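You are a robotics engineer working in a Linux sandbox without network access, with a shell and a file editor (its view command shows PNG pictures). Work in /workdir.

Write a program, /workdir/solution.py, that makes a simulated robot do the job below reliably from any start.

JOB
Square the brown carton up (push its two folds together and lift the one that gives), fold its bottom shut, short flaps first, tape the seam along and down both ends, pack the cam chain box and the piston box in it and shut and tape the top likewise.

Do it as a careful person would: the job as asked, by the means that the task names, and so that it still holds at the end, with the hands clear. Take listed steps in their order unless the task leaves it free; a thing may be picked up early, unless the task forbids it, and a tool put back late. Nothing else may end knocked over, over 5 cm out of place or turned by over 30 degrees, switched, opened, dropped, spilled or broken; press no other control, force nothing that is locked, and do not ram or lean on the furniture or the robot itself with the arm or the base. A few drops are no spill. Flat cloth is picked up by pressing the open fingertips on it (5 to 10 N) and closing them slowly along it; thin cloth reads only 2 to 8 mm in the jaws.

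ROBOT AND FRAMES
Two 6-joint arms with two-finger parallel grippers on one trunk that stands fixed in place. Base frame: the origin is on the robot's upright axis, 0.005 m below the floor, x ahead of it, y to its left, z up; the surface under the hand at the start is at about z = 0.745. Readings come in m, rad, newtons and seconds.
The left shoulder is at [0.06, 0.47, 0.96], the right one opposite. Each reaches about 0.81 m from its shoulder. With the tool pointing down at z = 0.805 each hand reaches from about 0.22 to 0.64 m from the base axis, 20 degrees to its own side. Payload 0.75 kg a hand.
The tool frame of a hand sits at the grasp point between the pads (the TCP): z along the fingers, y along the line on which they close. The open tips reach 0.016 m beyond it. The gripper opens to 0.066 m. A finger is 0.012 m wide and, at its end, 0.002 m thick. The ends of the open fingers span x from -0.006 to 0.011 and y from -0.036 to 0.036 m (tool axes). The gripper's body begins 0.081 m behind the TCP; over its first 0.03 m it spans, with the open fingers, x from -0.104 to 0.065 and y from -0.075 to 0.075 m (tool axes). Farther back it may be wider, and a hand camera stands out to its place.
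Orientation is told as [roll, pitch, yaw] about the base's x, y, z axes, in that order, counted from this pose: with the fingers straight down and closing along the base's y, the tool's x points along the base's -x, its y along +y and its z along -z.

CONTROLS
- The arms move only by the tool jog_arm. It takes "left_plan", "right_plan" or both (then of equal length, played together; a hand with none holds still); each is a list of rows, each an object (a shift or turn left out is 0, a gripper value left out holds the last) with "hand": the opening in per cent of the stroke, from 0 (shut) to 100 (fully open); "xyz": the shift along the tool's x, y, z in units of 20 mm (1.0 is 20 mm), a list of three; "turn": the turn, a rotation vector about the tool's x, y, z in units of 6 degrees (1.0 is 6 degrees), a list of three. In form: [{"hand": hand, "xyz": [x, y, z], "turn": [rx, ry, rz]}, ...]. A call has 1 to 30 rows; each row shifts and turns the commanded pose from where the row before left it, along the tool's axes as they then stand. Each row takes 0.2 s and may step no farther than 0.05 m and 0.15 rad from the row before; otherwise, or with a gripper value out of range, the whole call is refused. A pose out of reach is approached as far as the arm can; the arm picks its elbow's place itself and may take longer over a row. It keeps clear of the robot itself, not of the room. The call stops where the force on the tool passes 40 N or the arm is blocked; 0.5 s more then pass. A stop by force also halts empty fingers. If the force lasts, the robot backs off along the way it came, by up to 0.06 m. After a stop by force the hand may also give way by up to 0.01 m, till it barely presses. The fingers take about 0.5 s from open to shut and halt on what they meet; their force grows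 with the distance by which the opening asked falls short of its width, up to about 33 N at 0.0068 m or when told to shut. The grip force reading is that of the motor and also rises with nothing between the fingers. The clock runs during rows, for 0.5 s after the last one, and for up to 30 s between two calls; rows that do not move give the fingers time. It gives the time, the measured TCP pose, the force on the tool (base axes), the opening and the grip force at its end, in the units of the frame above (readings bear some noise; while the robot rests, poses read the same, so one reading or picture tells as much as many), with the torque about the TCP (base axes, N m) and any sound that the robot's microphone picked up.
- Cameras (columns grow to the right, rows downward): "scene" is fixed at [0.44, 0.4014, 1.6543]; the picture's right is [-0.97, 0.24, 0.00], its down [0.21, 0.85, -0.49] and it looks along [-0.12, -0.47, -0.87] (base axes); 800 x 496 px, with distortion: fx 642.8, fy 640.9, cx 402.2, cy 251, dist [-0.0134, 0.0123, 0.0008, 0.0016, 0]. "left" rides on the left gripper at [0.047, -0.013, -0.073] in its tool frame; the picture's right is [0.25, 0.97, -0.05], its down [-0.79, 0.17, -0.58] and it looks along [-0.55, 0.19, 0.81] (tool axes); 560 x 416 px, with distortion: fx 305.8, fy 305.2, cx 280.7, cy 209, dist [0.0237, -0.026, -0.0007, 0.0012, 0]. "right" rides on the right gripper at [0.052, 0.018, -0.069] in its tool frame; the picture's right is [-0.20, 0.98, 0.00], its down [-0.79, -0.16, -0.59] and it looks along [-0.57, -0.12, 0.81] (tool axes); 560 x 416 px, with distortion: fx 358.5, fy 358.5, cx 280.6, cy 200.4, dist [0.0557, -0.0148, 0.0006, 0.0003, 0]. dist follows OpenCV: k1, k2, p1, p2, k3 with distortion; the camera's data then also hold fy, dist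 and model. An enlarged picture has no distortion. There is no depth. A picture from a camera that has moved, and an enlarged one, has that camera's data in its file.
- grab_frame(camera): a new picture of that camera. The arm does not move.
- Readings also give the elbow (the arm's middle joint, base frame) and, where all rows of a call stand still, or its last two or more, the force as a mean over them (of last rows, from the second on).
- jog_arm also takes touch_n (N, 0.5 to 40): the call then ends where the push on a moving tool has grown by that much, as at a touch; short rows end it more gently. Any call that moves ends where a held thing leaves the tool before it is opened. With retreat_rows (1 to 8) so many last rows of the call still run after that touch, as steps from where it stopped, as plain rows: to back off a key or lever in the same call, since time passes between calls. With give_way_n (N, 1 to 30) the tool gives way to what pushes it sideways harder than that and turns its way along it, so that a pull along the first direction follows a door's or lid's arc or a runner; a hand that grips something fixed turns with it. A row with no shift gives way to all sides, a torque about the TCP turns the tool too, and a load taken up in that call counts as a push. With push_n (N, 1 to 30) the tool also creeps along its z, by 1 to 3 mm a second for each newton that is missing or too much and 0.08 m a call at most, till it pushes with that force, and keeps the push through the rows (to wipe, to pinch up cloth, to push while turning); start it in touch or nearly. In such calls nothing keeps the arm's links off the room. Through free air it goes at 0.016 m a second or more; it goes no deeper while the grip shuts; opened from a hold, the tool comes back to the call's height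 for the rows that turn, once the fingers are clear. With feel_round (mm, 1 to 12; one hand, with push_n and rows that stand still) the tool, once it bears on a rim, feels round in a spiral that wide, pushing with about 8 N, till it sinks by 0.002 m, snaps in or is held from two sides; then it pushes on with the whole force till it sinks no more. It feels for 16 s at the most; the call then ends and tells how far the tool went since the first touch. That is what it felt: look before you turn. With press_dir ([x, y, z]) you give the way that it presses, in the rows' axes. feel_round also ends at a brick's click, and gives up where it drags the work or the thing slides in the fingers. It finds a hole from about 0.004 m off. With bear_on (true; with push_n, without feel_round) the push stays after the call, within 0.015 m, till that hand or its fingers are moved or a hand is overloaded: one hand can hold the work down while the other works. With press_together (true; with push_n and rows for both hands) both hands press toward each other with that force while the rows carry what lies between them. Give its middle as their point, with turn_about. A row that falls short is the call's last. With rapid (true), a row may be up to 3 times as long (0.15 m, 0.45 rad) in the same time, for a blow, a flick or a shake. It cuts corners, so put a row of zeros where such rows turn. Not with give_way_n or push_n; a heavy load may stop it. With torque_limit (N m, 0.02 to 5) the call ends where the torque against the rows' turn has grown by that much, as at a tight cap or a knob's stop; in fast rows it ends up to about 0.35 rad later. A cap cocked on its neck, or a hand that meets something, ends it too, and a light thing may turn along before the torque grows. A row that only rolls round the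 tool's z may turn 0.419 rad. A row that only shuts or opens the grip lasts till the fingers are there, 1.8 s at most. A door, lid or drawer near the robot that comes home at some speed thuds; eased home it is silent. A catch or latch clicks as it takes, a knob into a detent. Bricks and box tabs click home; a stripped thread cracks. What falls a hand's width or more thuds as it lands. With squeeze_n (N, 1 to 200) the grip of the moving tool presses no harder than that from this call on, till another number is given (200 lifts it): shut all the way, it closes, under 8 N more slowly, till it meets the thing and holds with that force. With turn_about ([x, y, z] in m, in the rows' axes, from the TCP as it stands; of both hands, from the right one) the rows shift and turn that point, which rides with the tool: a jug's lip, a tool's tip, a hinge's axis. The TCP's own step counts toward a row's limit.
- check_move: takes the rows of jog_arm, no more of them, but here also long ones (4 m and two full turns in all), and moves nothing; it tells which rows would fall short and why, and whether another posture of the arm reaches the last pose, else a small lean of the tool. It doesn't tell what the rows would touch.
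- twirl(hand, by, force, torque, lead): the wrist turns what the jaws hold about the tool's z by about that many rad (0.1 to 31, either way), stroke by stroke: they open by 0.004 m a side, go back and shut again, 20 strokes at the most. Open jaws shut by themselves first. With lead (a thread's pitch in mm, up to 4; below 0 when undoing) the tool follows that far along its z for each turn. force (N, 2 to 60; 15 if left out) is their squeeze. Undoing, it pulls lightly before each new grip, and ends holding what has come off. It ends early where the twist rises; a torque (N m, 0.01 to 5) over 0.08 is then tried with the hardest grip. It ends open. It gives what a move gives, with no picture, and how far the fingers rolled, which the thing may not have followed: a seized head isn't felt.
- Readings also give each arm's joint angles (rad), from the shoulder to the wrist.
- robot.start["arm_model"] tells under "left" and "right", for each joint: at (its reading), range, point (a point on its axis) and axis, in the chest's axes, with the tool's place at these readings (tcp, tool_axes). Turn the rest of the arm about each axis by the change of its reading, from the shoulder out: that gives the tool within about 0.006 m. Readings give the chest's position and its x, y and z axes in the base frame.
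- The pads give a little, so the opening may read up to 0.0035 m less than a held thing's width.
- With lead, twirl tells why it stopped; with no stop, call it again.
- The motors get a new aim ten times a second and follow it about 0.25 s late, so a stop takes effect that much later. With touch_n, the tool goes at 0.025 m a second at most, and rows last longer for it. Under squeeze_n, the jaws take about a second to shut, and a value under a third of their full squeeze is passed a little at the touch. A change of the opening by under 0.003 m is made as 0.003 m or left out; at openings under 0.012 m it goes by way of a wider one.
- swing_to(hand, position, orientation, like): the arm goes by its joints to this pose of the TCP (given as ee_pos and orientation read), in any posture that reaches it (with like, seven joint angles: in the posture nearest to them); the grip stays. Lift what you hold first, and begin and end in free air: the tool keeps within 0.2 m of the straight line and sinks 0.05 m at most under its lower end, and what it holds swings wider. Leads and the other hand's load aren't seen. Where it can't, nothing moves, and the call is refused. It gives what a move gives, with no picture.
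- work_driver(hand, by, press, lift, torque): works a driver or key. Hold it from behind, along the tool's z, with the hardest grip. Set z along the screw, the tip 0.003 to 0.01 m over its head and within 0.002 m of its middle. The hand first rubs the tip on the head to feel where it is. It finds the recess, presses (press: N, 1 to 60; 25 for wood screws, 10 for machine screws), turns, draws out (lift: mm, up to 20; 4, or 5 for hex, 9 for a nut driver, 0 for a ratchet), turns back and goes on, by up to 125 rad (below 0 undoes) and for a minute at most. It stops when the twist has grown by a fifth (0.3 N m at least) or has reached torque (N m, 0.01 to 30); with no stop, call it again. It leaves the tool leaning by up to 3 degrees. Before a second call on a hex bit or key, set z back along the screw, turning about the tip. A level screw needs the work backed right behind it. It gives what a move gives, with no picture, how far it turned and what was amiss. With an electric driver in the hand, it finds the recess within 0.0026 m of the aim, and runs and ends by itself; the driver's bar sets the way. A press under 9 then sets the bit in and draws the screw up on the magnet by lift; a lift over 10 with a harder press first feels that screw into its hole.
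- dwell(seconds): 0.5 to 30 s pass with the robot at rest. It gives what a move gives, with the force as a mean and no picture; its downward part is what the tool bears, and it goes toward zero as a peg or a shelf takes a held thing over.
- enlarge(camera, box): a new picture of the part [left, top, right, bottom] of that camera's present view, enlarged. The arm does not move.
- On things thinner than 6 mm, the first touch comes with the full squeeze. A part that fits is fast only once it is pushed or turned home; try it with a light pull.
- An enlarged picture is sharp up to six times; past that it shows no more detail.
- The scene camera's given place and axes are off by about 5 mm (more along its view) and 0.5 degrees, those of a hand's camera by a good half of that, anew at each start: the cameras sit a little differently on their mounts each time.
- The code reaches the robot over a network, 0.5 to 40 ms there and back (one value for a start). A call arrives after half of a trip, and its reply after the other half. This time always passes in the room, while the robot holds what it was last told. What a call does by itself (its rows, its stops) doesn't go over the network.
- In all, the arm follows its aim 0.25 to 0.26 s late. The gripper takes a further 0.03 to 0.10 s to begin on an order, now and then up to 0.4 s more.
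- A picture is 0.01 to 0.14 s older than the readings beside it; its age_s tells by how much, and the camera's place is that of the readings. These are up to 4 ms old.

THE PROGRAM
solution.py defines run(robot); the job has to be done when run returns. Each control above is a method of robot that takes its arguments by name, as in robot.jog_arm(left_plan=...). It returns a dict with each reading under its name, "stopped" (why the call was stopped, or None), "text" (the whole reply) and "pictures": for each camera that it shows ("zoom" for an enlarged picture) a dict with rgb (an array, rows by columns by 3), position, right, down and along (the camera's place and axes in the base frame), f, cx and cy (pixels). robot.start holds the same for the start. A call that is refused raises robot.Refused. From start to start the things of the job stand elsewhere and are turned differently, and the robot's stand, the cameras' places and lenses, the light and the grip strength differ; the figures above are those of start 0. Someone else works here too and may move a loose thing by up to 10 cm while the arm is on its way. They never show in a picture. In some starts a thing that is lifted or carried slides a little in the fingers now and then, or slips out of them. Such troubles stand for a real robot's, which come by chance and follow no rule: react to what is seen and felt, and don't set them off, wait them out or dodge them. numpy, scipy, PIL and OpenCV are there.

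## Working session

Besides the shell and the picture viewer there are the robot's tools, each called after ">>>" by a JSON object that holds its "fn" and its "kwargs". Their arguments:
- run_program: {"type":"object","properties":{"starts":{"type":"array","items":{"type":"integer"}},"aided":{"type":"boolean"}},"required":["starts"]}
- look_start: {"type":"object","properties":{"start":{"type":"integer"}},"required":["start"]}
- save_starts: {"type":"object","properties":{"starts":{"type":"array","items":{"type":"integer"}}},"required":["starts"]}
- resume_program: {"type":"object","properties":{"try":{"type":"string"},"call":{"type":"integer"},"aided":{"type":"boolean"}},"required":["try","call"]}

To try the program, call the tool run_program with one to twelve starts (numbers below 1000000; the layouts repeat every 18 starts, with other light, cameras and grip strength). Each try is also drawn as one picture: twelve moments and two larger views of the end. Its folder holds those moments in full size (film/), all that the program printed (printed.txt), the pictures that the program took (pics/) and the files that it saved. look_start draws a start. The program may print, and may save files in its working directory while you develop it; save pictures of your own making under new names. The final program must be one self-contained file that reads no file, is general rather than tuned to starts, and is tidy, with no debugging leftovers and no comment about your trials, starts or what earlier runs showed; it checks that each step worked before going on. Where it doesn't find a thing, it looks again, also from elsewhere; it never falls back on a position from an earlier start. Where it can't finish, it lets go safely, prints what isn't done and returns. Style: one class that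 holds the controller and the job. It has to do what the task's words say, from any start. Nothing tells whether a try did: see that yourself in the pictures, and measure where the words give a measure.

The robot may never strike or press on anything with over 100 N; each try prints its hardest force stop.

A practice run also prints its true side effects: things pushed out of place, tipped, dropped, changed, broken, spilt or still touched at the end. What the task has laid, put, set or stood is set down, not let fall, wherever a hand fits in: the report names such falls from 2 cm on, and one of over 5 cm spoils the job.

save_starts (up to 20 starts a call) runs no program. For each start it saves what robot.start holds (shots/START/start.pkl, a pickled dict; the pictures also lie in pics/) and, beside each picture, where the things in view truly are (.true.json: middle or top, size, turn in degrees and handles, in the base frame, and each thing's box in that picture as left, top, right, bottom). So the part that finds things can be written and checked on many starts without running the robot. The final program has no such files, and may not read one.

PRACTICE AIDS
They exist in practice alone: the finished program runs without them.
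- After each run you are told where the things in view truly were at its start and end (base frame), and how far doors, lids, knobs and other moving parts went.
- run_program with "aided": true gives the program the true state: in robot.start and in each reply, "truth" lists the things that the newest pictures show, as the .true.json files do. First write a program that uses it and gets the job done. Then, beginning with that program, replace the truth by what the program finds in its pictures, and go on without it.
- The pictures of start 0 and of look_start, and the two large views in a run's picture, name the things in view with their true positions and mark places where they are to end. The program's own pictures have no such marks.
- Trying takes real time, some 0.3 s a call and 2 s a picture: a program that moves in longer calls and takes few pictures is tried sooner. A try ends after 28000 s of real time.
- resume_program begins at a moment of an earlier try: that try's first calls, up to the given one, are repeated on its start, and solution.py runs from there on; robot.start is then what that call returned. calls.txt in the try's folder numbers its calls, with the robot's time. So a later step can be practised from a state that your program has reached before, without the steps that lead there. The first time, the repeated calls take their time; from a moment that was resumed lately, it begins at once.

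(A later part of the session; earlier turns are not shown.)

```bash
cd /workdir && cat parts/20_vision.py
```

```text
    # ------------------------------------------------------------------------------ finding things
    def among_others(self, name, shape):
        """A thing's shape together with the blocks that may hide it."""
        return shape[0], shape[1] + [self.blocks[other] for other in ("deck", "carton", "leaflet", *BOXES) if other in self.blocks and other != name]

    def match(self, name, views, model, seeds, spread, reach, step, count=2):
        """Gives the values near the seeds with which the shape model(values) fits the views best, and how well."""

        def shape(values):
            return self.among_others(name, model(values))

        found = [refine(views, shape, values, spread) for values in sweep(views, shape, seeds, reach, step, count)]
        fits = [agreement(views, shape(values)) for values in found]
        return (found[np.argmax(fits)], max(fits)) if found else (None, 0)

    def carton_pose(self, middle, yaw, corner):
        if self.posture == "lying":
            return vec(*middle[:2], self.table + CARD + SHORT_WALL / 2 * np.sin(corner * DEG)), rot(Z * yaw) @ rot(X * 90 * DEG)
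        return vec(*middle[:2], self.table + MIDDLE_HEIGHT[self.posture]), rot(Z * yaw)

    def carton_model(self, values):
        """The carton's shape from x, y, its heading, the angle between its walls and those of its upper flaps."""
        return placed(carton_shape(values[3], (values[4:], self.folds[1])), self.carton_pose(values, *values[2:4]))

    def carton_state(self):
        return self.posture, self.corner, self.folds.copy()

    def carton_values(self):
        return vec(*self.middle[:2], heading(self.u), self.corner, *self.folds[0])

    def place_carton(self, middle, u, posture=None):
        """Notes where the carton is and how much room it takes."""
        self.u, self.v, self.posture = u, np.cross(Z, u), posture or self.posture
        self.middle, axes = self.carton_pose(middle, heading(u), self.corner)[0], rot(Z * heading(u))
        points = self.carton_model(self.carton_values())[0].reshape(-1, 3) @ axes
        self.blocks["carton"] = axes @ (points.max(0) + points.min(0)) / 2, axes, np.ptp(points, axis=0) / 2

    def spot_carton(self, views, wide=False):
        """Looks for the carton round where it should be, or all over the table. Gives its values and how well they fit."""
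        flat, shut = self.corner < 5, self.folds[:, 0] > 85
        seeds = [self.carton_values() + vec(0, 0, turn * DEG, shear, 0, 0, 0, 0) for turn in (range(-49, 50, 7) if wide else (-7, 0, 7))
                 for shear in ((0,) if flat or shut.any() else (-12, 0, 12))]
        spread = vec(0.006, 0.006, 0.04, 3 * (not flat), *vec(4, 6, 4, 6) * (not flat and not shut[0]))
        return self.match("carton", views, self.carton_model, seeds, spread, *((0.225, 0.015, 4) if wide else (0.11, 0.01, 3)))

    def note_carton(self, views, wide=False):
        """Notes where the views show the carton, and in which of its possible states. Gives how well that fits."""
        expected, others, results = self.carton_state(), self.doubts, []
        if self.folds[0, ::2].max() > 30 and self.posture not in self.taped:  # long flaps spring back
            others = [(*expected[:2], np.array([(fold, self.folds[0, 1], fold, self.folds[0, 3]), self.folds[1]])) for fold in (15, 50, 70, 90)]
        for self.posture, self.corner, self.folds in (expected, *others):
            results.append((*self.spot_carton(views, wide), self.posture, self.folds[1]))
        values, fit, posture, far_folds = max(results, key=lambda result: result[1])
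        self.posture, self.corner, self.folds = expected
        if fit > FOUND:
            self.corner, self.folds, self.doubts = values[3], np.array([values[4:], far_folds]), []
            self.place_carton(values, rot(Z * values[2]) @ X, posture)
        return fit

    def candidates(self, name, views, colour, height, wide):
        """Where a thing of this colour may be: round where it should be, or anywhere."""
        spots = colour_spots(views, colour, self.table + height)
        return spots[:14] if wide else spots[norm(level(spots - self.blocks[name][0])) < 0.16][:5]

    def note_gun(self, views, wide=False):
        def pose(values):  # of the gun, from the place of its roll and its heading
            rotation = rot(Z * values[2])
            return vec(*values[:2], self.table + GUN_HALF[2]) - rotation @ ROLL, rotation

        seeds = [vec(x, y, yaw * DEG) for x, y, _ in self.candidates("gun", views, "red", 0.05, wide) for yaw in range(0, 360, 10)]
        if "gun" in self.blocks:
            roll, rotation = composed(self.blocks["gun"], (ROLL, np.eye(3)))
            seeds.append(vec(*roll[:2], heading(rotation[:, 0])))
        values, fit = self.match("gun", views, lambda values: placed(gun_shape(), pose(values)), seeds, (0.005, 0.005, 0.06), 0.024, 0.008, 8)
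        if fit > FOUND:
            self.blocks["gun"] = *pose(values), GUN_HALF
        return fit

    def note_box(self, name, views, wide=False):
        size, colour = BOXES[name]

        def block(values):  # from x, y, the heading, which of its sizes is the height, and its scale
            upright = round(values[3])
            half = vec(*np.delete(size, upright), size[upright]) * values[4] / 2
            return vec(*values[:2], self.table + half[2]), rot(Z * values[2]), half

        def model(values):
            middle, rotation, half = block(values)
            return placed((CUBE * half, [(*ORIGIN, half)]), (middle, rotation))

        spots = [spot for spot in self.candidates(name, views, colour, size[2], wide) if distance([spot], self.blocks["gun"]) > 0.005]
        groups = [[vec(x, y, yaw * DEG, upright, 1) for yaw in range(0, 180, 12) for upright in range(3)] for x, y, _ in spots]
        if name in self.blocks:
            middle, rotation, half = self.blocks[name]
            groups.append([vec(*middle[:2], heading(rotation[:, 0]), (half > half[2]).sum(), 1)])
        values, fit = max((self.match(name, views, model, seeds, (0.003, 0.003, 0.08, 0, 0.015), 0.05, 0.005, 4) for seeds in groups),
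                          key=lambda result: result[1], default=(None, 0))
        fit -= 0.1  # so plain a shape fits clutter fairly well
        if fit > FOUND:
            self.blocks[name] = block(values)
        return fit

    def note_leaflet(self, views, points):
        """Finds the face of the leaflet that stands behind the carton, starting from the points seen on it."""
        high = points[(points[:, 2] > self.table + 0.1) & (abs(points[:, 1]) < 0.6)]

        def pose(values):
            rotation = rot(Z * values[2]) @ rot(Y * LEAFLET_LEAN * DEG)
            return vec(*values[:2], self.table + 0.005 + LEAFLET_HALF[2] * rotation[2, 2]), rotation

        seeds = [vec(*np.median(high, 0)[:2], yaw * DEG) for yaw in range(-48, 49, 6)]
        values, fit = self.match("leaflet", views, lambda values: placed(box_shape(LEAFLET_HALF), pose(values)), seeds,
                                 (0.008, 0.008, 0.04), 0.09, 0.015)
        if fit > FOUND:
            self.blocks["leaflet"] = *composed(pose(values), (0.019 * X, np.eye(3))), LEAFLET_HALF + 0.019 * X
            del self.blocks["background"]

    def level_table(self, views):
        """Measures the table's height and slope from the flat carton, and tilts the base frame till it is level."""
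        pose, shape = self.carton_pose(self.middle, heading(self.u), self.corner), carton_shape(self.corner, self.folds)
        change = np.zeros(6)
        for spread in (0.01, 0.003):
            change = refine(views, lambda change: placed(shape, nudged(pose, change)), change, np.repeat((spread, 2 * spread), 3))
        middle, rotation = nudged(pose, change)
        tilt = rot(np.cross(rotation[:, 1], Z))
        levelling = middle - tilt @ middle, tilt
        self.base = {hand: composed(levelling, self.base[hand]) for hand in HANDS}
        self.mount["scene"] = composed(levelling, self.mount["scene"])
        for view in views:
            view.eye, view.axes = composed(levelling, (view.eye, view.axes))
        self.table += middle[2] - pose[0][2]
        self.place_carton(middle, unit(level(rotation[:, 0])))

    def note(self, name, views, wide=False):
        """Notes where the views show a thing, and tells whether they do."""
        if name == "carton":
            return self.note_carton(views, wide) > FOUND
        return (self.note_gun(views, wide) if name == "gun" else self.note_box(name, views, wide)) > FOUND

    def views_of(self, name):
        """Views of the place where a thing should be."""
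        middle, _, half = self.blocks[name]
        if name == "carton":
            eyes = {hand: middle - 0.25 * SIDE[hand] * self.u - 0.07 * self.v + 0.32 * Z for hand in HANDS}
        else:
            hand = "right" if name == "gun" else "left"
            eyes = {hand: middle + 0.08 * unit(level(SHOULDER[hand] - middle)) + (0.22 + 0.7 * half[0]) * Z}
        return [view for hand, eye in eyes.items() for view in self.look(hand, eye, middle)] + [self.snap("scene")]

    def find(self, name, hands=HANDS):
        """Looks for a thing where it should be; failing that, round that place and then all over the table."""
        for again in (False, True, True):
            views = self.views_of(name)
            if len(views) > 1 and self.note(name, views):
                return views
            for hand in hands * again:
                self.rest(hand)
            for hand in hands * again:
                views += self.overview(hand)
                self.rest(hand)
            self.note(name, views, wide=True)
        raise RuntimeError(f"the {name} is not to be seen")

    def shape_of(self, name):
        if name == "carton":
            return self.carton_model(self.carton_values())
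        return placed(gun_shape() if name == "gun" else box_shape(self.blocks[name][2]), self.blocks[name])

    def has_moved(self, name, views):
        shape = self.among_others(name, self.shape_of(name))

        def model(shift):
            return placed(shape, (vec(*shift, 0), np.eye(3)))

        here = agreement(views, model(refine(views, model, np.zeros(2), (0.001, 0.001))))
        shift, fit = self.match(name, views, model, [np.zeros(2)], (0.003, 0.003), 0.11, 0.005)
        return here < 0.6 * FOUND or norm(shift) > 0.008 and fit > here + 0.1

    def confirm(self, name, hands):
        """Makes sure, with the hands about to touch it, that a thing is still where it was."""
        if self.has_moved(name, [self.snap(camera) for camera in (*hands, "scene")]):
            raise RuntimeError(f"the {name} is no longer where it was")

    def note_grip(self, views):
        """Notes how the views show the gun to lie in the jaws, and gives how well that fits."""
        tool, grip = self.pose("right"), composed(self.gun_in_hand, (GUN_GRIP, np.eye(3)))

        def in_hand(change):
            return composed(nudged(grip, change), (-GUN_GRIP, np.eye(3)))

        def shape(change):
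            return self.among_others("gun", placed(gun_shape(), composed(tool, in_hand(change))))

        spread, best, best_fit = vec(0.004, 0.002, 0.003, 0.06, 0.06, 0.06), None, 0
        for swerve, pry in sorted(itertools.product((0, -10, 10, -20, 20), (0, -10, 10)), key=norm):
            change = refine(views, shape, vec(0, 0, 0, 0, swerve * DEG, pry * DEG), spread)
            change = refine(views, shape, change, spread / 2)
            fit = agreement(views, shape(change))
            if fit > best_fit + 0.02:
                best, best_fit = change, fit
            if best_fit > 0.8:
                break
        if best_fit > FOUND:
            self.gun_in_hand = in_hand(best)
        return best_fit

    def find_grip(self):
        """Looks at the gun in the hand, where it may turn and slide."""
        if self.opening("right") < 0.01:
            raise RuntimeError("the gun has slipped out of the hand")
        own = self.snap("right")  # sees the handle from close by, and right between the fingers
        own.near, own.clear = 0.15, cv2.erode(own.filled // 255, np.ones((7, 7)), borderValue=0)
        self.note_grip([own, self.snap("left"), self.close_up(composed(self.pose("right"), self.gun_in_hand)[0], 0.19)])

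    def tape_shows(self, views):
        """For places along the seam and down both ends: how much more orange or shiny than the card beside them they are."""
        places = [(along, 0) for along in np.linspace(-0.11, 0.11, 12)] + [(end, down) for end in (-HALF_LENGTH, HALF_LENGTH) for down in (0.013, 0.028)]
        contrasts = []
        for along, down in places:
            out = np.sign(along) * self.u if down else Z
            points = self.middle + along * self.u + (HALF_HEIGHT - down) * Z + np.outer((-0.006, 0.006, -0.045, 0.045), self.v)
            seen = []
            for view in views:
                pixels = project(view, points)[0]
                if unit(view.eye - points[0]) @ out > 0.25 and lookup(view.clear, pixels).all():
                    colours = np.log(lookup(cv2.blur(view.rgb, (3, 3)), pixels) + 12.0)
                    red, _, blue = (colours[:2] - colours[2:].mean(0)).T
                    seen.append((red + abs(blue)).min())
            contrasts.append(max(seen, default=np.nan))
        return vec(*contrasts)

    def map_table(self, views):
        """Notes the points to the left of the carton at which the views show anything but bare table."""
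        grid = np.stack(np.meshgrid(np.arange(0.15, 0.75, 0.01), np.arange(0, 0.75, 0.01), [self.table], indexing="ij"), -1)[:, :, 0]
        loose = [(middle, axes, half + 0.015) for middle, axes, half in (self.blocks[name] for name in ("carton", *BOXES))]
        bare = seen = 0
        for view in views:
            pixels = project(view, grid)[0]
            covered, clear = hidden(view.eye, grid.reshape(-1, 3), loose).reshape(grid.shape[:2]), lookup(view.clear, pixels) > 0
            colour = np.log(lookup(cv2.blur(view.rgb, (5, 5)), pixels) + 12.0) @ np.array([[1, 0, 0], [-1, 1, 0.4], [0, -1, 0]])
            sample = colour[clear & ~covered & (norm(level(grid) - vec(0.45, 0.15, 0)) < 0.15)]
            if len(sample) > 100:
                bare, seen = bare + (clear & (covered | (norm(colour - np.median(sample, 0)) < 0.17))), seen + clear
        self.taken = grid[cv2.medianBlur(np.uint8(bare <= 0.4 * seen), 3) > 0]

    def survey(self):
        """Looks over the table in many postures, keeping well above all on it. Calibrates and finds the things."""
        self.blocks = {"deck": DECK, "table": (vec(0.6, 0, 0.75), np.eye(3), vec(0.5, 1.2, 0.1)),
                       "background": (vec(0.82, -0.2, 0.85), np.eye(3), vec(0.29, 0.45, 0.18))}
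        self.anchor()
        self.rest("right")
        above, aslant = [], []
        for hand in HANDS:
            above += self.overview(hand)
            for *eye, roll, wrist in SURVEY[hand]:
                aslant += self.look(hand, vec(*eye), vec(0.66, -0.15, 0.84), (roll - 15, roll, roll + 15), wrist)
            self.rest(hand)
        above.append(self.snap("scene"))
        self.take_stock(above, aslant)
        self.anchor()

    def take_stock(self, above, aslant):
        points = self.calibrate(above + aslant)
        self.table = 0.74
        self.place_carton(vec(0.42, -0.22, 0), -Y, "lying")
        rough = self.spot_carton(above, wide=True)[0]
        self.place_carton(rough, rot(Z * rough[2]) @ X)
        self.level_table(above + aslant)
        for name in ("carton", "gun", *BOXES):
            if not self.note(name, above, wide=name != "carton"):
                raise RuntimeError(f"the {name} is not to be seen")
        self.note_leaflet(aslant, points)
        self.map_table(above)
        self.blocks["table"] = vec(0.6, 0, self.table - 0.05), np.eye(3), vec(0.5, 1.2, 0.05)
        self.blocks["left clutter"] = vec(0.7, 0.8, self.table), np.eye(3), vec(0.4, 0.4, 0.1)
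        self.blocks["right clutter"] = vec(0.7, -1.05, self.table), np.eye(3), vec(0.4, 0.4, 0.08)
        self.gun_home = self.blocks["gun"]
        for share in np.linspace(1, 0, 12):  # the carton is kept as far from the deck as the leaflet allows
            self.bench_x = np.interp(share, (0, 1), BENCH_X)
            outermost = (1 - share) * OUTERMOST[0] + share * OUTERMOST[1]
            points = np.vstack(np.linspace(0.5 * outermost, outermost, 8)) + vec(self.bench_x, 0, self.table)
            if distance(points, self.blocks.get("leaflet") or self.blocks["background"]) > 0.02:
                break
```

```bash
cd /workdir && sed -n 1,290p parts/30_job.py
```

```text
    # ------------------------------------------------------------------------------ the boxes
    def box_grasp(self, block, leans):
        """The left hand's way down to a box, leaning along it by one of these angles, or None."""
        middle, rotation, half = block
        tcp = level(middle) + (self.table + half[2] + 0.009) * Z
        outward = rotation[:, 0] * np.sign(rotation[:, 0] @ (tcp - SHOULDER["left"]))
        rotations = [frame(toward(-Z, along, lean), -along) for lean in leans for along in (outward, -outward)]
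        return self.best_way("left", [[(tcp - 0.09 * rotation[:, 2], rotation), (tcp, rotation)] for rotation in rotations])

    def is_at_hand(self, block):
        return norm(level(block[0] - SHOULDER["left"])) < 0.6 and self.box_grasp(block, (18,)) is not None

    def pick_box(self, name, leans):
        self.find(name)
        way = self.box_grasp(self.blocks[name], leans)
        if way is None:
            raise RuntimeError(f"the {name} is out of reach")
        self.travel("left", way, grip=100)
        half = self.blocks[name][2]
        self.move_to("left", shifted(way[1], (half[2] + 0.014) * way[1][1][:, 2] / way[1][1][2, 2]))
        self.confirm(name, ["left"])
        self.ease_down("left", way[1])
        self.grip("left", 0, squeeze=10)
        if abs(self.opening("left") - 2 * half[1]) > 0.008:
            self.grip("left", 100)
            raise RuntimeError(f"the fingers missed the {name}")
        self.carried["left"] = name, self.blocks.pop(name), way
        self.held["left"] = np.array([[x, 0, 0.009, norm(half[1:])] for x in (-0.03, 0, 0.03)])
        self.move_to("left", way[0])
        return half

    def release(self, hand, block=None):
        """Opens the fingers; what they held is now at this block, or else about where it was taken."""
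        name, origin, _ = self.carried.pop(hand)
        self.blocks[name], self.held[hand], self.load[hand] = block or origin, np.zeros((0, 4)), (0, np.zeros(3))
        self.grip(hand, 100)

    def work_room(self):
        """The blocks that the flat carton passes through, and those that the left hand needs beside the carton."""
        middle, rotation, half = self.blocks["carton"]
        place = self.open_place() + self.table * Z
        passage = [(*pose, half + vec(0.012, 0.012, 0.1)) for pose in between((middle, rotation), (place, rot(-Z * 90 * DEG)), 5)]
        return passage + [(place + (0.5 + low) * Z, np.eye(3), vec(ahead, aside, 0.5)) for ahead, aside, low in
                          ((0.155, 0.225, 0), (0.06, 0.37, 0), (0.075, 0.48, 0.042), (0.16, 0.38, 0.058))]

    def is_aside(self, block):
        """Whether a box is out of the way and within easy reach."""
        return all(distance(outline(block), room) > 0 for room in self.work_room()) and self.is_at_hand(block)

    def parking(self, name):
        """The block where a box has the most room when it is set aside."""
        here, _, half = self.blocks[name]
        near = [outline(self.blocks[other]) for other in ("carton", "leaflet", *BOXES) if other != name and other in self.blocks]
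        points, options = level(np.vstack([self.taken, *near])) + self.table * Z, []
        for x, y, turn in itertools.product(np.arange(0.34, 0.63, 0.015), np.arange(0.09, 0.6, 0.015), (-50, -25, 0, 25, 50)):
            middle = vec(x, y, here[2])
            pose = middle, rot(Z * (heading(middle - SHOULDER["left"]) + turn * DEG))
            room = distance(points, (*pose, half + vec(0, 0.02, 0.1)))  # the fingers need room too
            if room > 0.008:
                options.append((min(room, 0.035) - 0.02 * norm(middle - here), pose))
        for _, pose in sorted(options, key=lambda option: -option[0]):
            if all(self.is_aside((*shifted(pose, 0.008 * error), half)) for error in (X, -X, Y, -Y)):
                return *pose, half
        raise RuntimeError(f"there is no room for the {name}")

    def park_box(self, name):
        middle, rotation, _ = self.parking(name)
        half = self.pick_box(name, (18, 30, 42))
        lean = np.arccos(-self.aim("left")[1][2, 2]) / DEG
        down = level(middle) + (self.table + half[2] + 0.009) * Z, frame(toward(-Z, rotation[:, 0], lean), -rotation[:, 0])
        self.travel("left", [shifted(down, 0.1 * Z), down])
        self.move_to("left", shifted(down, 0.07 * Z))
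        self.ease_down("left", down)
        self.release("left", (down[0] - 0.009 * Z, rotation, half))
        self.move_by("left", 0.1 * Z)

    def is_over_carton(self, point):
        return (abs((point - self.middle) @ np.c_[self.u, self.v]) < (HALF_LENGTH, HALF_WIDTH)).all()

    def is_packed(self, name):
        """Whether a patch of the box's colour stands out from the carton's floor."""
        floor = np.array([level(self.middle) + along * self.u + across * self.v + (self.table + 0.035) * Z
                          for along in np.linspace(-0.11, 0.11, 45) for across in np.linspace(-0.075, 0.075, 31)])
        for aside in (0, 0.04, -0.04):
            for view in self.look("left", self.middle - 0.1 * self.u + aside * self.v + 0.36 * Z, self.middle):
                pixels = project(view, floor)[0]
                clear = lookup(view.clear, pixels) > 0
                if clear.mean() > 0.6:
                    red, green, blue = np.log(lookup(cv2.blur(view.rgb, (3, 3)), pixels[clear]) + 6.0).T
                    hue, contrast = (blue - red, 0.85) if BOXES[name][1] == "blue" else (red - 2 * green + blue, 0.3)
                    return np.percentile(hue, 98) - np.median(hue) > contrast
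        raise RuntimeError("the carton's floor is not to be seen")

    def lay_in(self, name, lean):
        """Lays a box along one side of the carton's floor, clear of where the short flaps swing.

        The gripper's body is nearly as wide as the carton, so it stays in the middle and the hand leans.
        """
        self.rest("right")
        half = self.pick_box(name, (18,))
        rotation = rot(lean * DEG * self.u) @ frame(toward(-Z, self.u, 18), -self.u)
        height = 0.008 + (half[2] + 0.009) * np.cos(lean * DEG) + half[1] * abs(np.sin(lean * DEG))
        down = level(self.middle) + 0.0955 * (rotation[:, 2] @ self.v) * self.v + (self.table + height) * Z, rotation
        way = [(down[0] + 0.21 * Z - 0.02 * self.u, rot(-22 * DEG * self.v) @ rotation), shifted(down, 0.06 * Z - 0.005 * self.u), down]
        self.travel("left", way)
        self.confirm("carton", HANDS)
        self.move_to("left", *way[1:], step=0.01)
        self.release("left")
        self.move_to("left", *way[1::-1], step=0.012)
        self.find("carton")

    def pack(self, name, lean):
        if not self.is_packed(name):
            self.lay_in(name, lean)
            if not self.is_packed(name):
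                raise RuntimeError(f"the {name} is not in the carton")
        self.packed.add(name)
        del self.blocks[name]

    # ------------------------------------------------------------------------------ squaring up
    def open_place(self):
        """Where the flat carton is opened: both hands reach its folds there, and the gun is not in their way."""
        middle, rotation, half = self.gun_home
        return vec(self.bench_x, np.clip(middle[1] + abs(rotation[1]) @ half + 0.36, -0.075, -0.01), 0)

    def floor(self):
        """The middle of the wall that the lying carton rests on."""
        return level(self.middle) - SHORT_WALL / 2 * np.cos(self.corner * DEG) * self.u + self.table * Z

    def drag_way(self, hand, press, shift, turn):
        """The hand's way that shifts and turns the flat carton by pressing on this point of it, or None."""
        points = [self.middle + shift * t + rot(Z * turn * t * t) @ press for t in np.linspace(0, 1, 7)]
        points = [points[0] + 0.06 * Z, *points, points[-1] + 0.06 * Z]
        outward = [rot(Z * aside * DEG) @ unit(level(points[0] - SHOULDER[hand])) for aside in (0, 30, -30)]
        return self.best_way(hand, [[tip_at(point, frame(toward(-Z, way, lean), -way)) for point in points] for lean in (15, 30, 45) for way in outward])

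    def drag_flat(self):
        """Slides the flat carton under the fingertips to where both hands can reach its folds."""
        shift, turn = self.open_place() - level(self.middle), wrap(-90 * DEG - heading(self.u))
        presses = {"left": -0.18 * self.u - 0.04 * self.v, "right": 0.085 * self.u + 0.006 * Z}
        for press in presses.values():  # the hands keep off the deck
            press += np.clip(0.32 - self.middle[0] - press[0], 0, 0.12 - press @ self.v) * self.v
        ways = {hand: self.drag_way(hand, presses[hand], shift, turn) for hand in HANDS}
        if not all(ways[hand] and norm(level(ways[hand][0][0] - SHOULDER[hand])) < 0.7 for hand in HANDS):
            # The nearer hand first brings it within the other's reach.
            hand, shift, turn = "left" if self.middle[1] > 0 else "right", shift / 2, 0
            ways = {hand: self.drag_way(hand, 0.003 * Z, shift, turn)}
        if not all(ways.values()):
            raise RuntimeError("the carton is out of reach")
        for hand, way in ways.items():
            self.travel(hand, way, grip=0)
        self.confirm("carton", HANDS)
        self.move({hand: way[1:2] for hand, way in ways.items()}, step=0.008)
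        self.press_down(ways, 0.004)
        self.move({hand: [shifted(pose, self.aim(hand)[0] - way[1][0]) for pose in way[2:]] for hand, way in ways.items()}, step=0.008)
        self.place_carton(self.middle + shift, rot(Z * turn) @ self.u)
        self.find("carton")

    def open_folds(self):
        """Pushes the two folds together and lifts the right one along its arc till the walls stand upright."""
        floor, u, v, start = self.floor(), self.u, self.v, self.corner
        rotation = {hand: frame(toward(-Z, SIDE[hand] * u, 45), -v) for hand in HANDS}
        raised = dict.fromkeys(HANDS, 0)  # by how much a hand must aim higher to meet its fold

        def at_fold(hand, push, angle=start, height=0):
            diagonal = LONG_WALL * u + SHORT_WALL * toward(u, Z, angle)
            point = push * u + 0.004 * Z if hand == "left" else diagonal - push * unit(diagonal) + 0.005 * Z
            return tip_at(floor - LONG_WALL / 2 * u + point + (height + raised[hand]) * Z, rotation[hand])

        for hand in HANDS:
            self.travel(hand, [at_fold(hand, -0.022, height=0.07), at_fold(hand, -0.022, 2), at_fold(hand, 0.01, 90)], grip=0)
        self.confirm("carton", HANDS)
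        self.doubts = [("lying", corner, self.folds) for corner in (2, 25, 55, 90, 120)]
        self.move({hand: [at_fold(hand, -0.022)] for hand in HANDS}, step=0.008)
        if start < 5:  # the folds are only a few millimetres high, so each hand feels for the table first
            self.press_down(HANDS, 0.003)
            wanted = {hand: self.tip(hand)[2] + {"left": 0.003, "right": 0.009}[hand] for hand in HANDS}
            raised = {hand: self.tip(hand)[2] - self.table - 0.0015 for hand in HANDS}
            for push in (-0.022, -0.016, -0.01, -0.005):
                self.move({hand: [at_fold(hand, push)] for hand in HANDS}, step=0.003)
                raised = {hand: raised[hand] + 0.6 * (wanted[hand] - self.tip(hand)[2]) for hand in HANDS}
        self.move({"left": [at_fold("left", 0.005)], "right": [at_fold("right", 0)]}, step=0.004)
        push = 0.006
        for angle in start + vec(0, 0, 1, 2, 3, 5, 8, 12, 18, 28):  # pushes hard, but short of the arms' force stop
            self.move_to("right", at_fold("right", push, angle), step=0.004)
            spare = 28 - max(map(self.force, HANDS))
            push = min(push + np.clip(spare / 2000, -0.004, 0.005), np.interp(angle, (10, 30), (0.028, 0.015)))
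        self.move_to("right", *[at_fold("right", 0.01, angle) for angle in np.linspace(start + 28, 90, 5)[1:]], step=0.008)
        self.corner = 90
        self.place_carton(floor, u)

    def set_creases(self):
        """Leans the walls well past upright, so that they do not spring back flat."""
        floor, u, v = self.floor(), self.u, self.v

        def on_top(angle, press):
            return tip_at(floor - 0.06 * u + SHORT_WALL * toward(u, Z, angle) + (0.007 - press) * Z, frame(toward(-Z, u, 37), -v))

        self.move_by("left", 0.05 * Z - 0.04 * u)
        self.travel("left", [on_top(94, -0.04), on_top(94, 0), on_top(130, 0)])
        self.move_to("left", on_top(94, 0.005), step=0.008)
        self.move_by("right", -0.06 * self.aim("right")[1][:, 2], step=0.01)
        self.move_to("left", *[on_top(angle, 0.004) for angle in (105, 115, 123, 130)], step=0.008)
        self.dwell(3)
        self.move_to("left", *[on_top(angle, 0.003) for angle in (123, 115, 105, 92)], step=0.008)
        self.move_by("left", 0.05 * Z, step=0.008)
        self.corner = 97

    def square_up(self):
        self.open_folds()
        self.set_creases()
        self.find("carton")

    # ------------------------------------------------------------------------------ turning the carton
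    def work_place(self):
        """Where the carton is shut, and its heading: askew, so that each hand has a side and an end to itself."""
        return vec(self.bench_x, np.interp(self.bench_x, BENCH_X, (-0.088, -0.072)), 0), np.interp(self.bench_x, BENCH_X, (-50.5, -47)) * DEG

    def turn_place(self):
        return vec(self.bench_x + 0.015, 0, 0), -90 * DEG

    def is_at(self, place, yaw, slack):
        return norm(level(self.middle - place)) < slack and abs(wrap(heading(self.u) - yaw)) * HALF_LENGTH < slack

    def clamp_and_move(self, clamp, stations, force):
        """Takes the carton's ends between the open hands, which squares it, goes through the stations and lets go.

        clamp(hand, station) gives the pose in which the hand touches its end and the way that it presses.
        """
        ways = {}
        for hand in ("right", "left"):
            touches = [clamp(hand, station) for station in stations]
            (first, inward), (last, back) = touches[0], touches[-1]
            ways[hand] = [shifted(first, 0.03 * Z - 0.035 * inward), shifted(first, -0.02 * inward), first,
                          *[pressing(self.base[hand], pose, force * direction) for pose, direction in touches],
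                          last, shifted(last, -0.012 * back), shifted(last, 0.045 * Z - 0.035 * back)]
            self.travel(hand, ways[hand], grip=100)
        self.confirm("carton", HANDS)
        self.move({hand: way[1:4] for hand, way in ways.items()}, step=0.005)
        self.move({hand: way[4:-3] for hand, way in ways.items()}, step=0.008, turn=0.08)
        self.move({hand: way[-3:] for hand, way in ways.items()}, step=0.006)

    def shift_carton(self, place, yaw):
        """Slides the carton to this place and heading, with two opposite corners caught between the open fingers."""

        def clamp(hand, station):
            share, lift = station
            axes = rot(Z * (heading(self.u) + share * wrap(yaw - heading(self.u))))
            inward, aside = SIDE[hand] * axes[:, 0], SIDE[hand] * axes[:, 1]
            corner = self.middle + share * level(place - self.middle) - HALF_LENGTH * inward + HALF_WIDTH * aside
            rotation = frame(toward(toward(inward, aside, -25), -Z, 36), -Z)
            return tip_at(corner + 0.011 * inward - 0.028 * aside + (0.03 + lift) * Z, rotation), toward(inward, aside, -25)

        self.clamp_and_move(clamp, [(0, 0), *[(share, 0.006) for share in np.linspace(0, 1, 7)], (1, 0)], force=4)
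        self.place_carton(place, rot(Z * yaw) @ X)
        self.find("carton")

    def quarter_turn(self, posture):
        """Rolls the carton about its length between the open hands: what faced the robot comes to face up."""
        rolls = (0, 90) if posture == "lying" else (-90, 0)  # the hands are level when the carton stands
        held = {"bottom up": vec(0, 0, 0.008), "lying": vec(0, -0.008, -0.01), "top up": vec(0, -0.028, 0.008)}[posture]
        place, yaw = self.turn_place()
        end = place + (self.table + MIDDLE_HEIGHT[posture]) * Z

        def clamp(hand, station):
            share, lifted = station
            axes = rot(Z * (heading(self.u) + share * wrap(yaw - heading(self.u))))
            point = self.middle + share * (end - self.middle) + axes @ rot(-X * share * 90 * DEG) @ held
            point = level(point) + (self.table + 0.2) * Z if lifted else point
            inward, roll = SIDE[hand] * axes[:, 0], np.interp(share, (0, 1), rolls)
            return tip_at(point - inward * HALF_LENGTH, rot(-axes[:, 0] * roll * DEG) @ frame(toward(inward, -Z, 6), -Z)), inward

        turned = posture, 90, self.folds[::-1] if posture == "lying" else self.folds
        self.doubts = [self.carton_state(), turned]
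        self.clamp_and_move(clamp, [(0, False), *[(share, True) for share in np.linspace(0, 1, 10)], (1, False)], force=8)
        self.posture, self.corner, self.folds = self.doubts.pop()
        self.place_carton(end, rot(Z * yaw) @ X)
        self.find("carton")

    # ------------------------------------------------------------------------------ flaps
    def on_flap(self, inward, hinge, angle, radius, rotation):
        """The pose with the fingertips on the outside of a flap that is folded by this angle."""
        return tip_at(self.middle + hinge + radius * toward(Z, inward, angle) + 0.003 * toward(-inward, Z, angle), rotation)

    def on_lid(self, along, across, height, rotation):
        return tip_at(self.middle + along * self.u + across * self.v + (HALF_HEIGHT + height) * Z, rotation)

    def fold_short_flaps(self):
        """Folds both at once, so that the pushes cancel, and far past level, since card springs back."""
```

```bash
cd /workdir && sed -n 290,570p parts/30_job.py
```

```text
        def push(hand, angle, radius=0.05):
            inward = SIDE[hand] * self.u
            rotation = frame(toward(inward, -Z, np.interp(angle, (0, 150), (60, 78))), -self.u)
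            return self.on_flap(inward, 0.047 * Z - 0.1215 * inward, angle, radius, rotation)

        ways = {hand: [push(hand, -30, 0.06)] + [push(hand, angle) for angle in np.linspace(0, 150, 12)] for hand in HANDS}
        for hand in HANDS:
            self.travel(hand, ways[hand], grip=100)
        self.confirm("carton", HANDS)
        self.doubts = [self.carton_state(), (self.posture, self.corner, np.array([(0, 45, 0, 45), self.folds[1]]))]
        self.folds[0, 1::2] = 88
        self.move(ways, step=0.007)
        self.dwell(25)
        self.move({hand: way[-2:5:-1] + [shifted(way[6], 0.07 * Z), shifted(way[6], 0.1 * Z + 0.06 * level(SHOULDER[hand] - self.middle))]
                   for hand, way in ways.items()}, step=0.01)
        self.find("carton")

    def fold_long_flaps(self):
        """Folds both at once and leaves the left hand holding them down, a finger on each."""
        u, v = self.u, self.v
        rotation = {"left": frame(0.45 * u - 0.5 * v - 0.75 * Z, -Z), "right": frame(toward(v, -Z, 38), -Z)}
        along = {"left": -0.01, "right": 0.005}
        ways = {hand: [self.on_flap(-SIDE[hand] * v, 0.05 * Z + SIDE[hand] * 0.087 * v + along[hand] * u, angle, 0.06, rotation[hand])
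                       for angle in (-35, *np.linspace(-10, 91, 8))] for hand in HANDS}
        self.travel("left", ways["left"], grip=0)
        self.travel("right", ways["right"], grip=100)
        self.confirm("carton", HANDS)
        self.move(ways, step=0.007)
        self.dwell(25)
        astride = frame(toward(-Z, toward(u, -v, 25), 45), -Z)
        self.move_to("left", *ways["left"][-2:3:-1], step=0.01)
        self.move_to("left", self.on_lid(-0.085, 0.04, 0.09, astride))
        self.move_to("left", self.on_lid(-0.085, 0.015, 0.075, astride), grip=100, step=0.005)
        self.move_to("left", self.on_lid(-0.085, 0, 0.03, astride), self.on_lid(-0.085, 0, -0.018, astride), step=0.006)
        self.move_by("right", 0.05 * Z - 0.03 * v + 0.02 * u)
        self.folds[0] = 90
        self.place_carton(self.middle, u)
        views = self.look("right", self.middle + 0.2 * u - 0.16 * v + 0.3 * Z, self.middle) + [self.snap("left"), self.snap("scene")]
        if not self.note("carton", views) or self.folds[0, ::2].min() < 80:
            raise RuntimeError("the long flaps are not down")

    # ------------------------------------------------------------------------------ tape
    def gun_rotation(self, ahead, lean):
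        """The hand's rotation with the gun nose down, its handle leaning so many degrees ahead."""
        return frame(np.cross(Z, ahead), toward(-Z, -ahead, lean)) @ self.gun_in_hand[1].T

    def gun_way(self, block):
        """The hand's way from the lying gun's handle till it stands on its nose; lifted level it would turn in the jaws."""
        middle, axes, _ = block
        tcp = middle + axes @ GUN_GRIP
        aside = unit(level(tcp - SHOULDER["right"])) * (8 * DEG + self.offset["right"][3])  # spares the forearm's stop
        grasp = tcp, rot(aside) @ axes @ GUN_IN_TOOL
        inside = (rot(Y * (aside @ axes[:, 1])) @ GUN_IN_TOOL).T
        self.gun_in_hand = -inside @ GUN_GRIP, inside
        toe = inside @ (GUN_TOE - GUN_GRIP)
        pivot = level(tcp + grasp[1] @ toe) + (self.table + 0.002) * Z
        upright = pivot, self.gun_rotation(rot(Z * 130 * DEG) @ unit(level(pivot - SHOULDER["right"])), 35)
        return [grasp] + [(pivot - rotation @ toe, rotation) for _, rotation in between(grasp, upright, 10)]

    def take_gun(self):
        self.find("gun", hands=("right",))
        way = self.gun_way(self.blocks["gun"])
        inside = self.gun_in_hand[1]
        self.travel("right", [shifted(way[0], 0.08 * Z), *way], grip=80, wrist=-1)
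        self.move_to("right", shifted(way[0], 0.043 * Z))
        self.confirm("gun", ["right"])
        self.ease_down("right", way[0])
        self.grip("right", 0)
        if abs(self.opening("right") - 2 * HANDLE_HALF[1]) > 0.005:
            self.grip("right", 100)
            raise RuntimeError("the fingers missed the gun's handle")
        self.carried["right"] = "gun", self.blocks.pop("gun"), way
        self.move_to("right", *way[1:])
        self.load["right"] = 0.26, inside @ (0.02 * X - GUN_GRIP)
        cover = [(ROLL, 0.06), (ROLLER, 0.03), (vec(0.09, -0.03, 0), 0.035), (GUN_GRIP - 0.05 * X, 0.025), (GUN_GRIP - 0.09 * X, 0.025)]
        self.held["right"] = np.array([[*inside @ (place - GUN_GRIP), radius] for place, radius in cover])
        self.move_by("right", 0.08 * Z)

    def put_gun_back(self):
        way = self.carried["right"][2][::-1]
        self.travel("right", [shifted(way[0], 0.08 * Z), *way], wrist=-1)
        self.move_to("right", way[0], step=0.01)
        self.load["right"] = 0, np.zeros(3)
        self.move_to("right", *way[1:])
        self.release("right")
        self.move_by("right", 0.08 * Z)

    def rolling(self, along, down, facing, lean, force=0, gap=0):
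        """The pose with the gun's roller pressing with this force on the carton's outline along the seam.

        The point lies so far along u from the middle and down from the lid. The surface there faces so many
        degrees from up toward -u, the way that the gun goes.
        """
        normal = toward(Z, -self.u, facing)
        roller = self.middle + along * self.u + (HALF_HEIGHT - down) * Z + (ROLLER_RADIUS + gap) * normal
        rotation = self.gun_rotation(-self.u, lean)
        if facing > 0:  # the arm is at its longest here, and must not stretch more if the gun has swerved in the jaws
            rotation = rotation @ rot(-Y * 0.6 * max(self.gun_in_hand[1][2, 0], 0))
        if facing == 90 and lean > 50:  # low down, the gun is banked to lift the gripper clear of the deck
            rotation = rot(-self.u * np.interp(self.middle[2], (0.783, 0.82), (11, 0)) * DEG) @ rotation
        point = self.gun_in_hand[0] + self.gun_in_hand[1] @ ROLLER
        return pressing(self.base["right"], (roller - rotation @ point, rotation), -force * normal, point)

    def stick(self, along, down, facing, lean, force):
        """Dabs the roller on, ever harder, till the tape is heard to stick. Gives the force that it took.

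        On the ends the dab slants downward, since friction then helps the grip.
        """
        sunk, slant = (0.005, 0.006) if facing else (0, 0)
        for push in np.arange(force, 8, 0.5):
            self.sounds = ""
            self.move_to("right", self.rolling(along, down - sunk - slant, facing, lean, gap=0.006),
                         self.rolling(along, down - sunk, facing, lean, push), step=0.004, turn=0.03)
            self.find_grip()
            position, rotation = self.pose("right")
            roller = position + rotation @ (self.gun_in_hand[0] + self.gun_in_hand[1] @ ROLLER)
            if facing:
                self.move_to("right", self.rolling(along, down - sunk, facing, lean, gap=0.008), step=0.006)
                sunk += 0.6 * (self.middle[2] + HALF_HEIGHT - roller[2] - down)
            if "rip" in self.sounds:
                return push
        raise RuntimeError("the tape does not stick")

    def roll_on(self, *places):
        """Rolls the tape on along the lid; it is heard with every 2 cm."""
        for along in places:
            self.sounds = ""
            self.move_to("right", self.rolling(along, 0, 0, 8, 5), step=0.004)
            if "rip" not in self.sounds:
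                self.stick(along, 0, 0, 8, 5.5)

    def tape_seam(self):
        """Runs the tape up the far end, along the seam and down the near end, and cuts it there."""
        u, v, end, rolling = self.u, self.v, HALF_LENGTH, self.rolling
        # On the ends the gun lies as flat as the room allows: the grip can then press it hardest.
        far, near = np.interp(self.bench_x, BENCH_X, (-40, -56)), np.interp(self.middle[2], (0.783, 0.83), (64, 73))
        self.travel("right", [rolling(end, 0, -60, -30, gap=0.04), rolling(end, 0.04, -90, far, gap=0.012), rolling(0, 0, 0, 0),
                              rolling(-end, 0.04, 90, near, gap=0.012)], wrist=-1)
        self.find_grip()
        self.move_to("right", rolling(end, 0.025, -90, far, gap=0.015), step=0.012)
        self.stick(end, 0.015, -90, far, self.stick(end, 0.043, -90, far, 3))
        self.move_to("right", rolling(end, 0, -55, -28, gap=0.012), rolling(end, 0, -20, 0, gap=0.014), step=0.008)
        self.find_grip()
        self.stick(end - 0.012, 0, 0, 8, 5)
        self.roll_on(0.078, 0.044, 0.012)
        beside = frame(0.55 * u - 0.55 * v - 0.63 * Z, -Z)
        self.move_by("left", 0.05 * Z)
        self.move_to("left", shifted(self.aim("left"), 0.11 * v - 0.02 * u), self.on_lid(-0.04, 0.12, 0.035, beside), grip=0)
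        self.roll_on(-0.022, -0.055)
        self.move_to("left", self.on_lid(0.04, 0.066, 0.025, beside))
        self.move_to("left", self.on_lid(0.04, 0.066, -0.018, beside), step=0.006)
        self.roll_on(-0.085, 0.009 - end)
        self.move_to("right", rolling(0.01 - end, 0, 0, 10, gap=0.006), rolling(-end, 0, 30, 35, gap=0.014),
                     rolling(-end, 0, 60, near - 4, gap=0.014), step=0.008)
        self.find_grip()
        self.stick(-end, 0.043, 90, near, self.stick(-end, 0.015, 90, near, 3))
        self.move_to("right", rolling(-end, 0.03, 90, 42, gap=0.008), step=0.008, turn=0.05)
        for lean in range(39, 23, -3):
            self.find_grip()
            self.move_to("right", rolling(-end, 0.038, 90, lean, 3), step=0.004, turn=0.03)
            if "snap" in self.sounds:
                break
        self.move_to("right", rolling(-end, 0.035, 90, lean, gap=0.025), rolling(-end, 0, 70, 30, gap=0.06), step=0.008)
        self.move_by("left", 0.05 * Z)

    def shut_and_tape(self):
        self.fold_long_flaps()
        self.take_gun()
        self.tape_seam()
        self.put_gun_back()
        if (self.tape_shows(self.find("carton")) < 0.1).any():
            raise RuntimeError("the tape does not run all along the seam and down both ends")
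        self.taped.add(self.posture)
        self.folds[0] = 90
        self.place_carton(self.middle, self.u)

    # ------------------------------------------------------------------------------ the job
    def stages(self):
        """The job's stages in their order, each a list of steps: its preparations and last its aim.

        A step is what it is called, whether it is done, and what does it.
        """
        def placing(place, slack):
            return "placing the carton", lambda: self.is_at(*place(), slack), lambda: self.shift_carton(*place())

        def turning(what, posture):
            return what, lambda: self.posture == posture, lambda: self.quarter_turn(posture)

        def parking(name):
            return f"setting the {name} aside", lambda: self.is_aside(self.blocks[name]), lambda: self.park_box(name)

        def packing(name, lean):
            yield f"fetching the {name}", lambda: self.is_at_hand(self.blocks[name]), lambda: self.park_box(name)
            yield f"packing the {name}", lambda: name in self.packed, lambda: self.pack(name, lean)

        def folding(side):
            return f"folding the {side}'s short flaps", lambda: self.folds[0, 1::2].min() > 82, self.fold_short_flaps

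        def taping(side):
            return f"shutting and taping the {side}", lambda: side + " up" in self.taped, self.shut_and_tape

        flat = "placing the flat carton", lambda: self.corner > 5 or self.is_at(self.open_place(), -90 * DEG, 0.02), self.drag_flat
        return [[("finding the things", lambda: self.bench_x is not None, self.survey)],
                [parking("piston box"), parking("cam chain box"), flat, ("squaring the carton up", lambda: self.corner > 70, self.square_up)],
                [turning("standing it bottom up", "bottom up")],
                [folding("bottom")],
                [folding("bottom"), placing(self.work_place, 0.012), taping("bottom")],
                [placing(self.turn_place, 0.025), turning("laying it on its side", "lying")],
                [turning("standing it top up", "top up")],
                [placing(self.work_place, 0.009), *packing("cam chain box", 20)],
                [placing(self.work_place, 0.015), *packing("piston box", -16)],
                [folding("top")],
                [folding("top"), placing(self.work_place, 0.015), taping("top")]]

    def withdraw(self, hand):
        """Backs the hand off the carton or whatever else it is close to."""
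        position, rotation = self.aim(hand)
        inside = self.posture != "lying" and self.is_over_carton(position)
        back = 0.04 * Z if inside else 0.02 * unit(level(position - self.middle)) if hand in self.carried else -0.035 * rotation[:, 2]
        for shift in (back, *[0.04 * Z] * 5):
            balls = self.arm_balls(hand, self.goal[hand])
            if min(block_distance(balls, block).min() for block in self.blocks.values()) > 0.02 or not self.attempt(self.move_by, hand, shift):
                return

    def set_down(self, hand):
        """Puts what the hand holds back where it was taken."""
        name, _, way = self.carried[hand]
        if self.opening(hand) < 0.01:
            self.release(hand)
        elif name == "gun":
            self.put_gun_back()
        else:
            self.travel(hand, way)
            self.move_to(hand, way[1], step=0.012)
            self.release(hand)
            self.move_to(hand, way[0])

    def clear_hands(self):
        """Leaves the hands empty and out of the way."""
        self.dwell(1)
        self.anchor()
        if self.middle is not None:
            self.withdraw("right")
            self.withdraw("left")
        for hand in ("left", "right") * 2:
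            if hand not in self.carried or self.attempt(self.set_down, hand):
                self.attempt(self.rest, hand)

    def attempt(self, action, *arguments):
        """Runs an action and tells whether it went through."""
        try:
            action(*arguments)
        except (RuntimeError, self.robot.Refused) as trouble:
            print(f"Trouble: {trouble}.")
            return False
        return True

    def work_through(self, steps):
        """Does a stage, starting again from what is seen after any trouble. Tells whether its aim was reached."""
        tries, reached = [0] * len(steps), steps[-1][1]
        while not reached() and tries[-1] < TRIES:
            due = next(k for k, (_, done, _) in enumerate(steps) if tries[k] < TRIES and not done())
            tries[due] += 1
            if not self.attempt(steps[due][2]):
                self.clear_hands()
                if self.bench_x is not None and not any(self.attempt(self.find, "carton") for _ in range(2)):
                    return False
        return reached()

    def run(self):
        left_over = [steps[-1][0] for steps in itertools.dropwhile(self.work_through, self.stages())]
        self.clear_hands()
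        print("Not done: " + "; ".join(left_over) + "." if left_over else "The carton is packed and taped.")


def run(robot):
    CartonPacker(robot).run()
```

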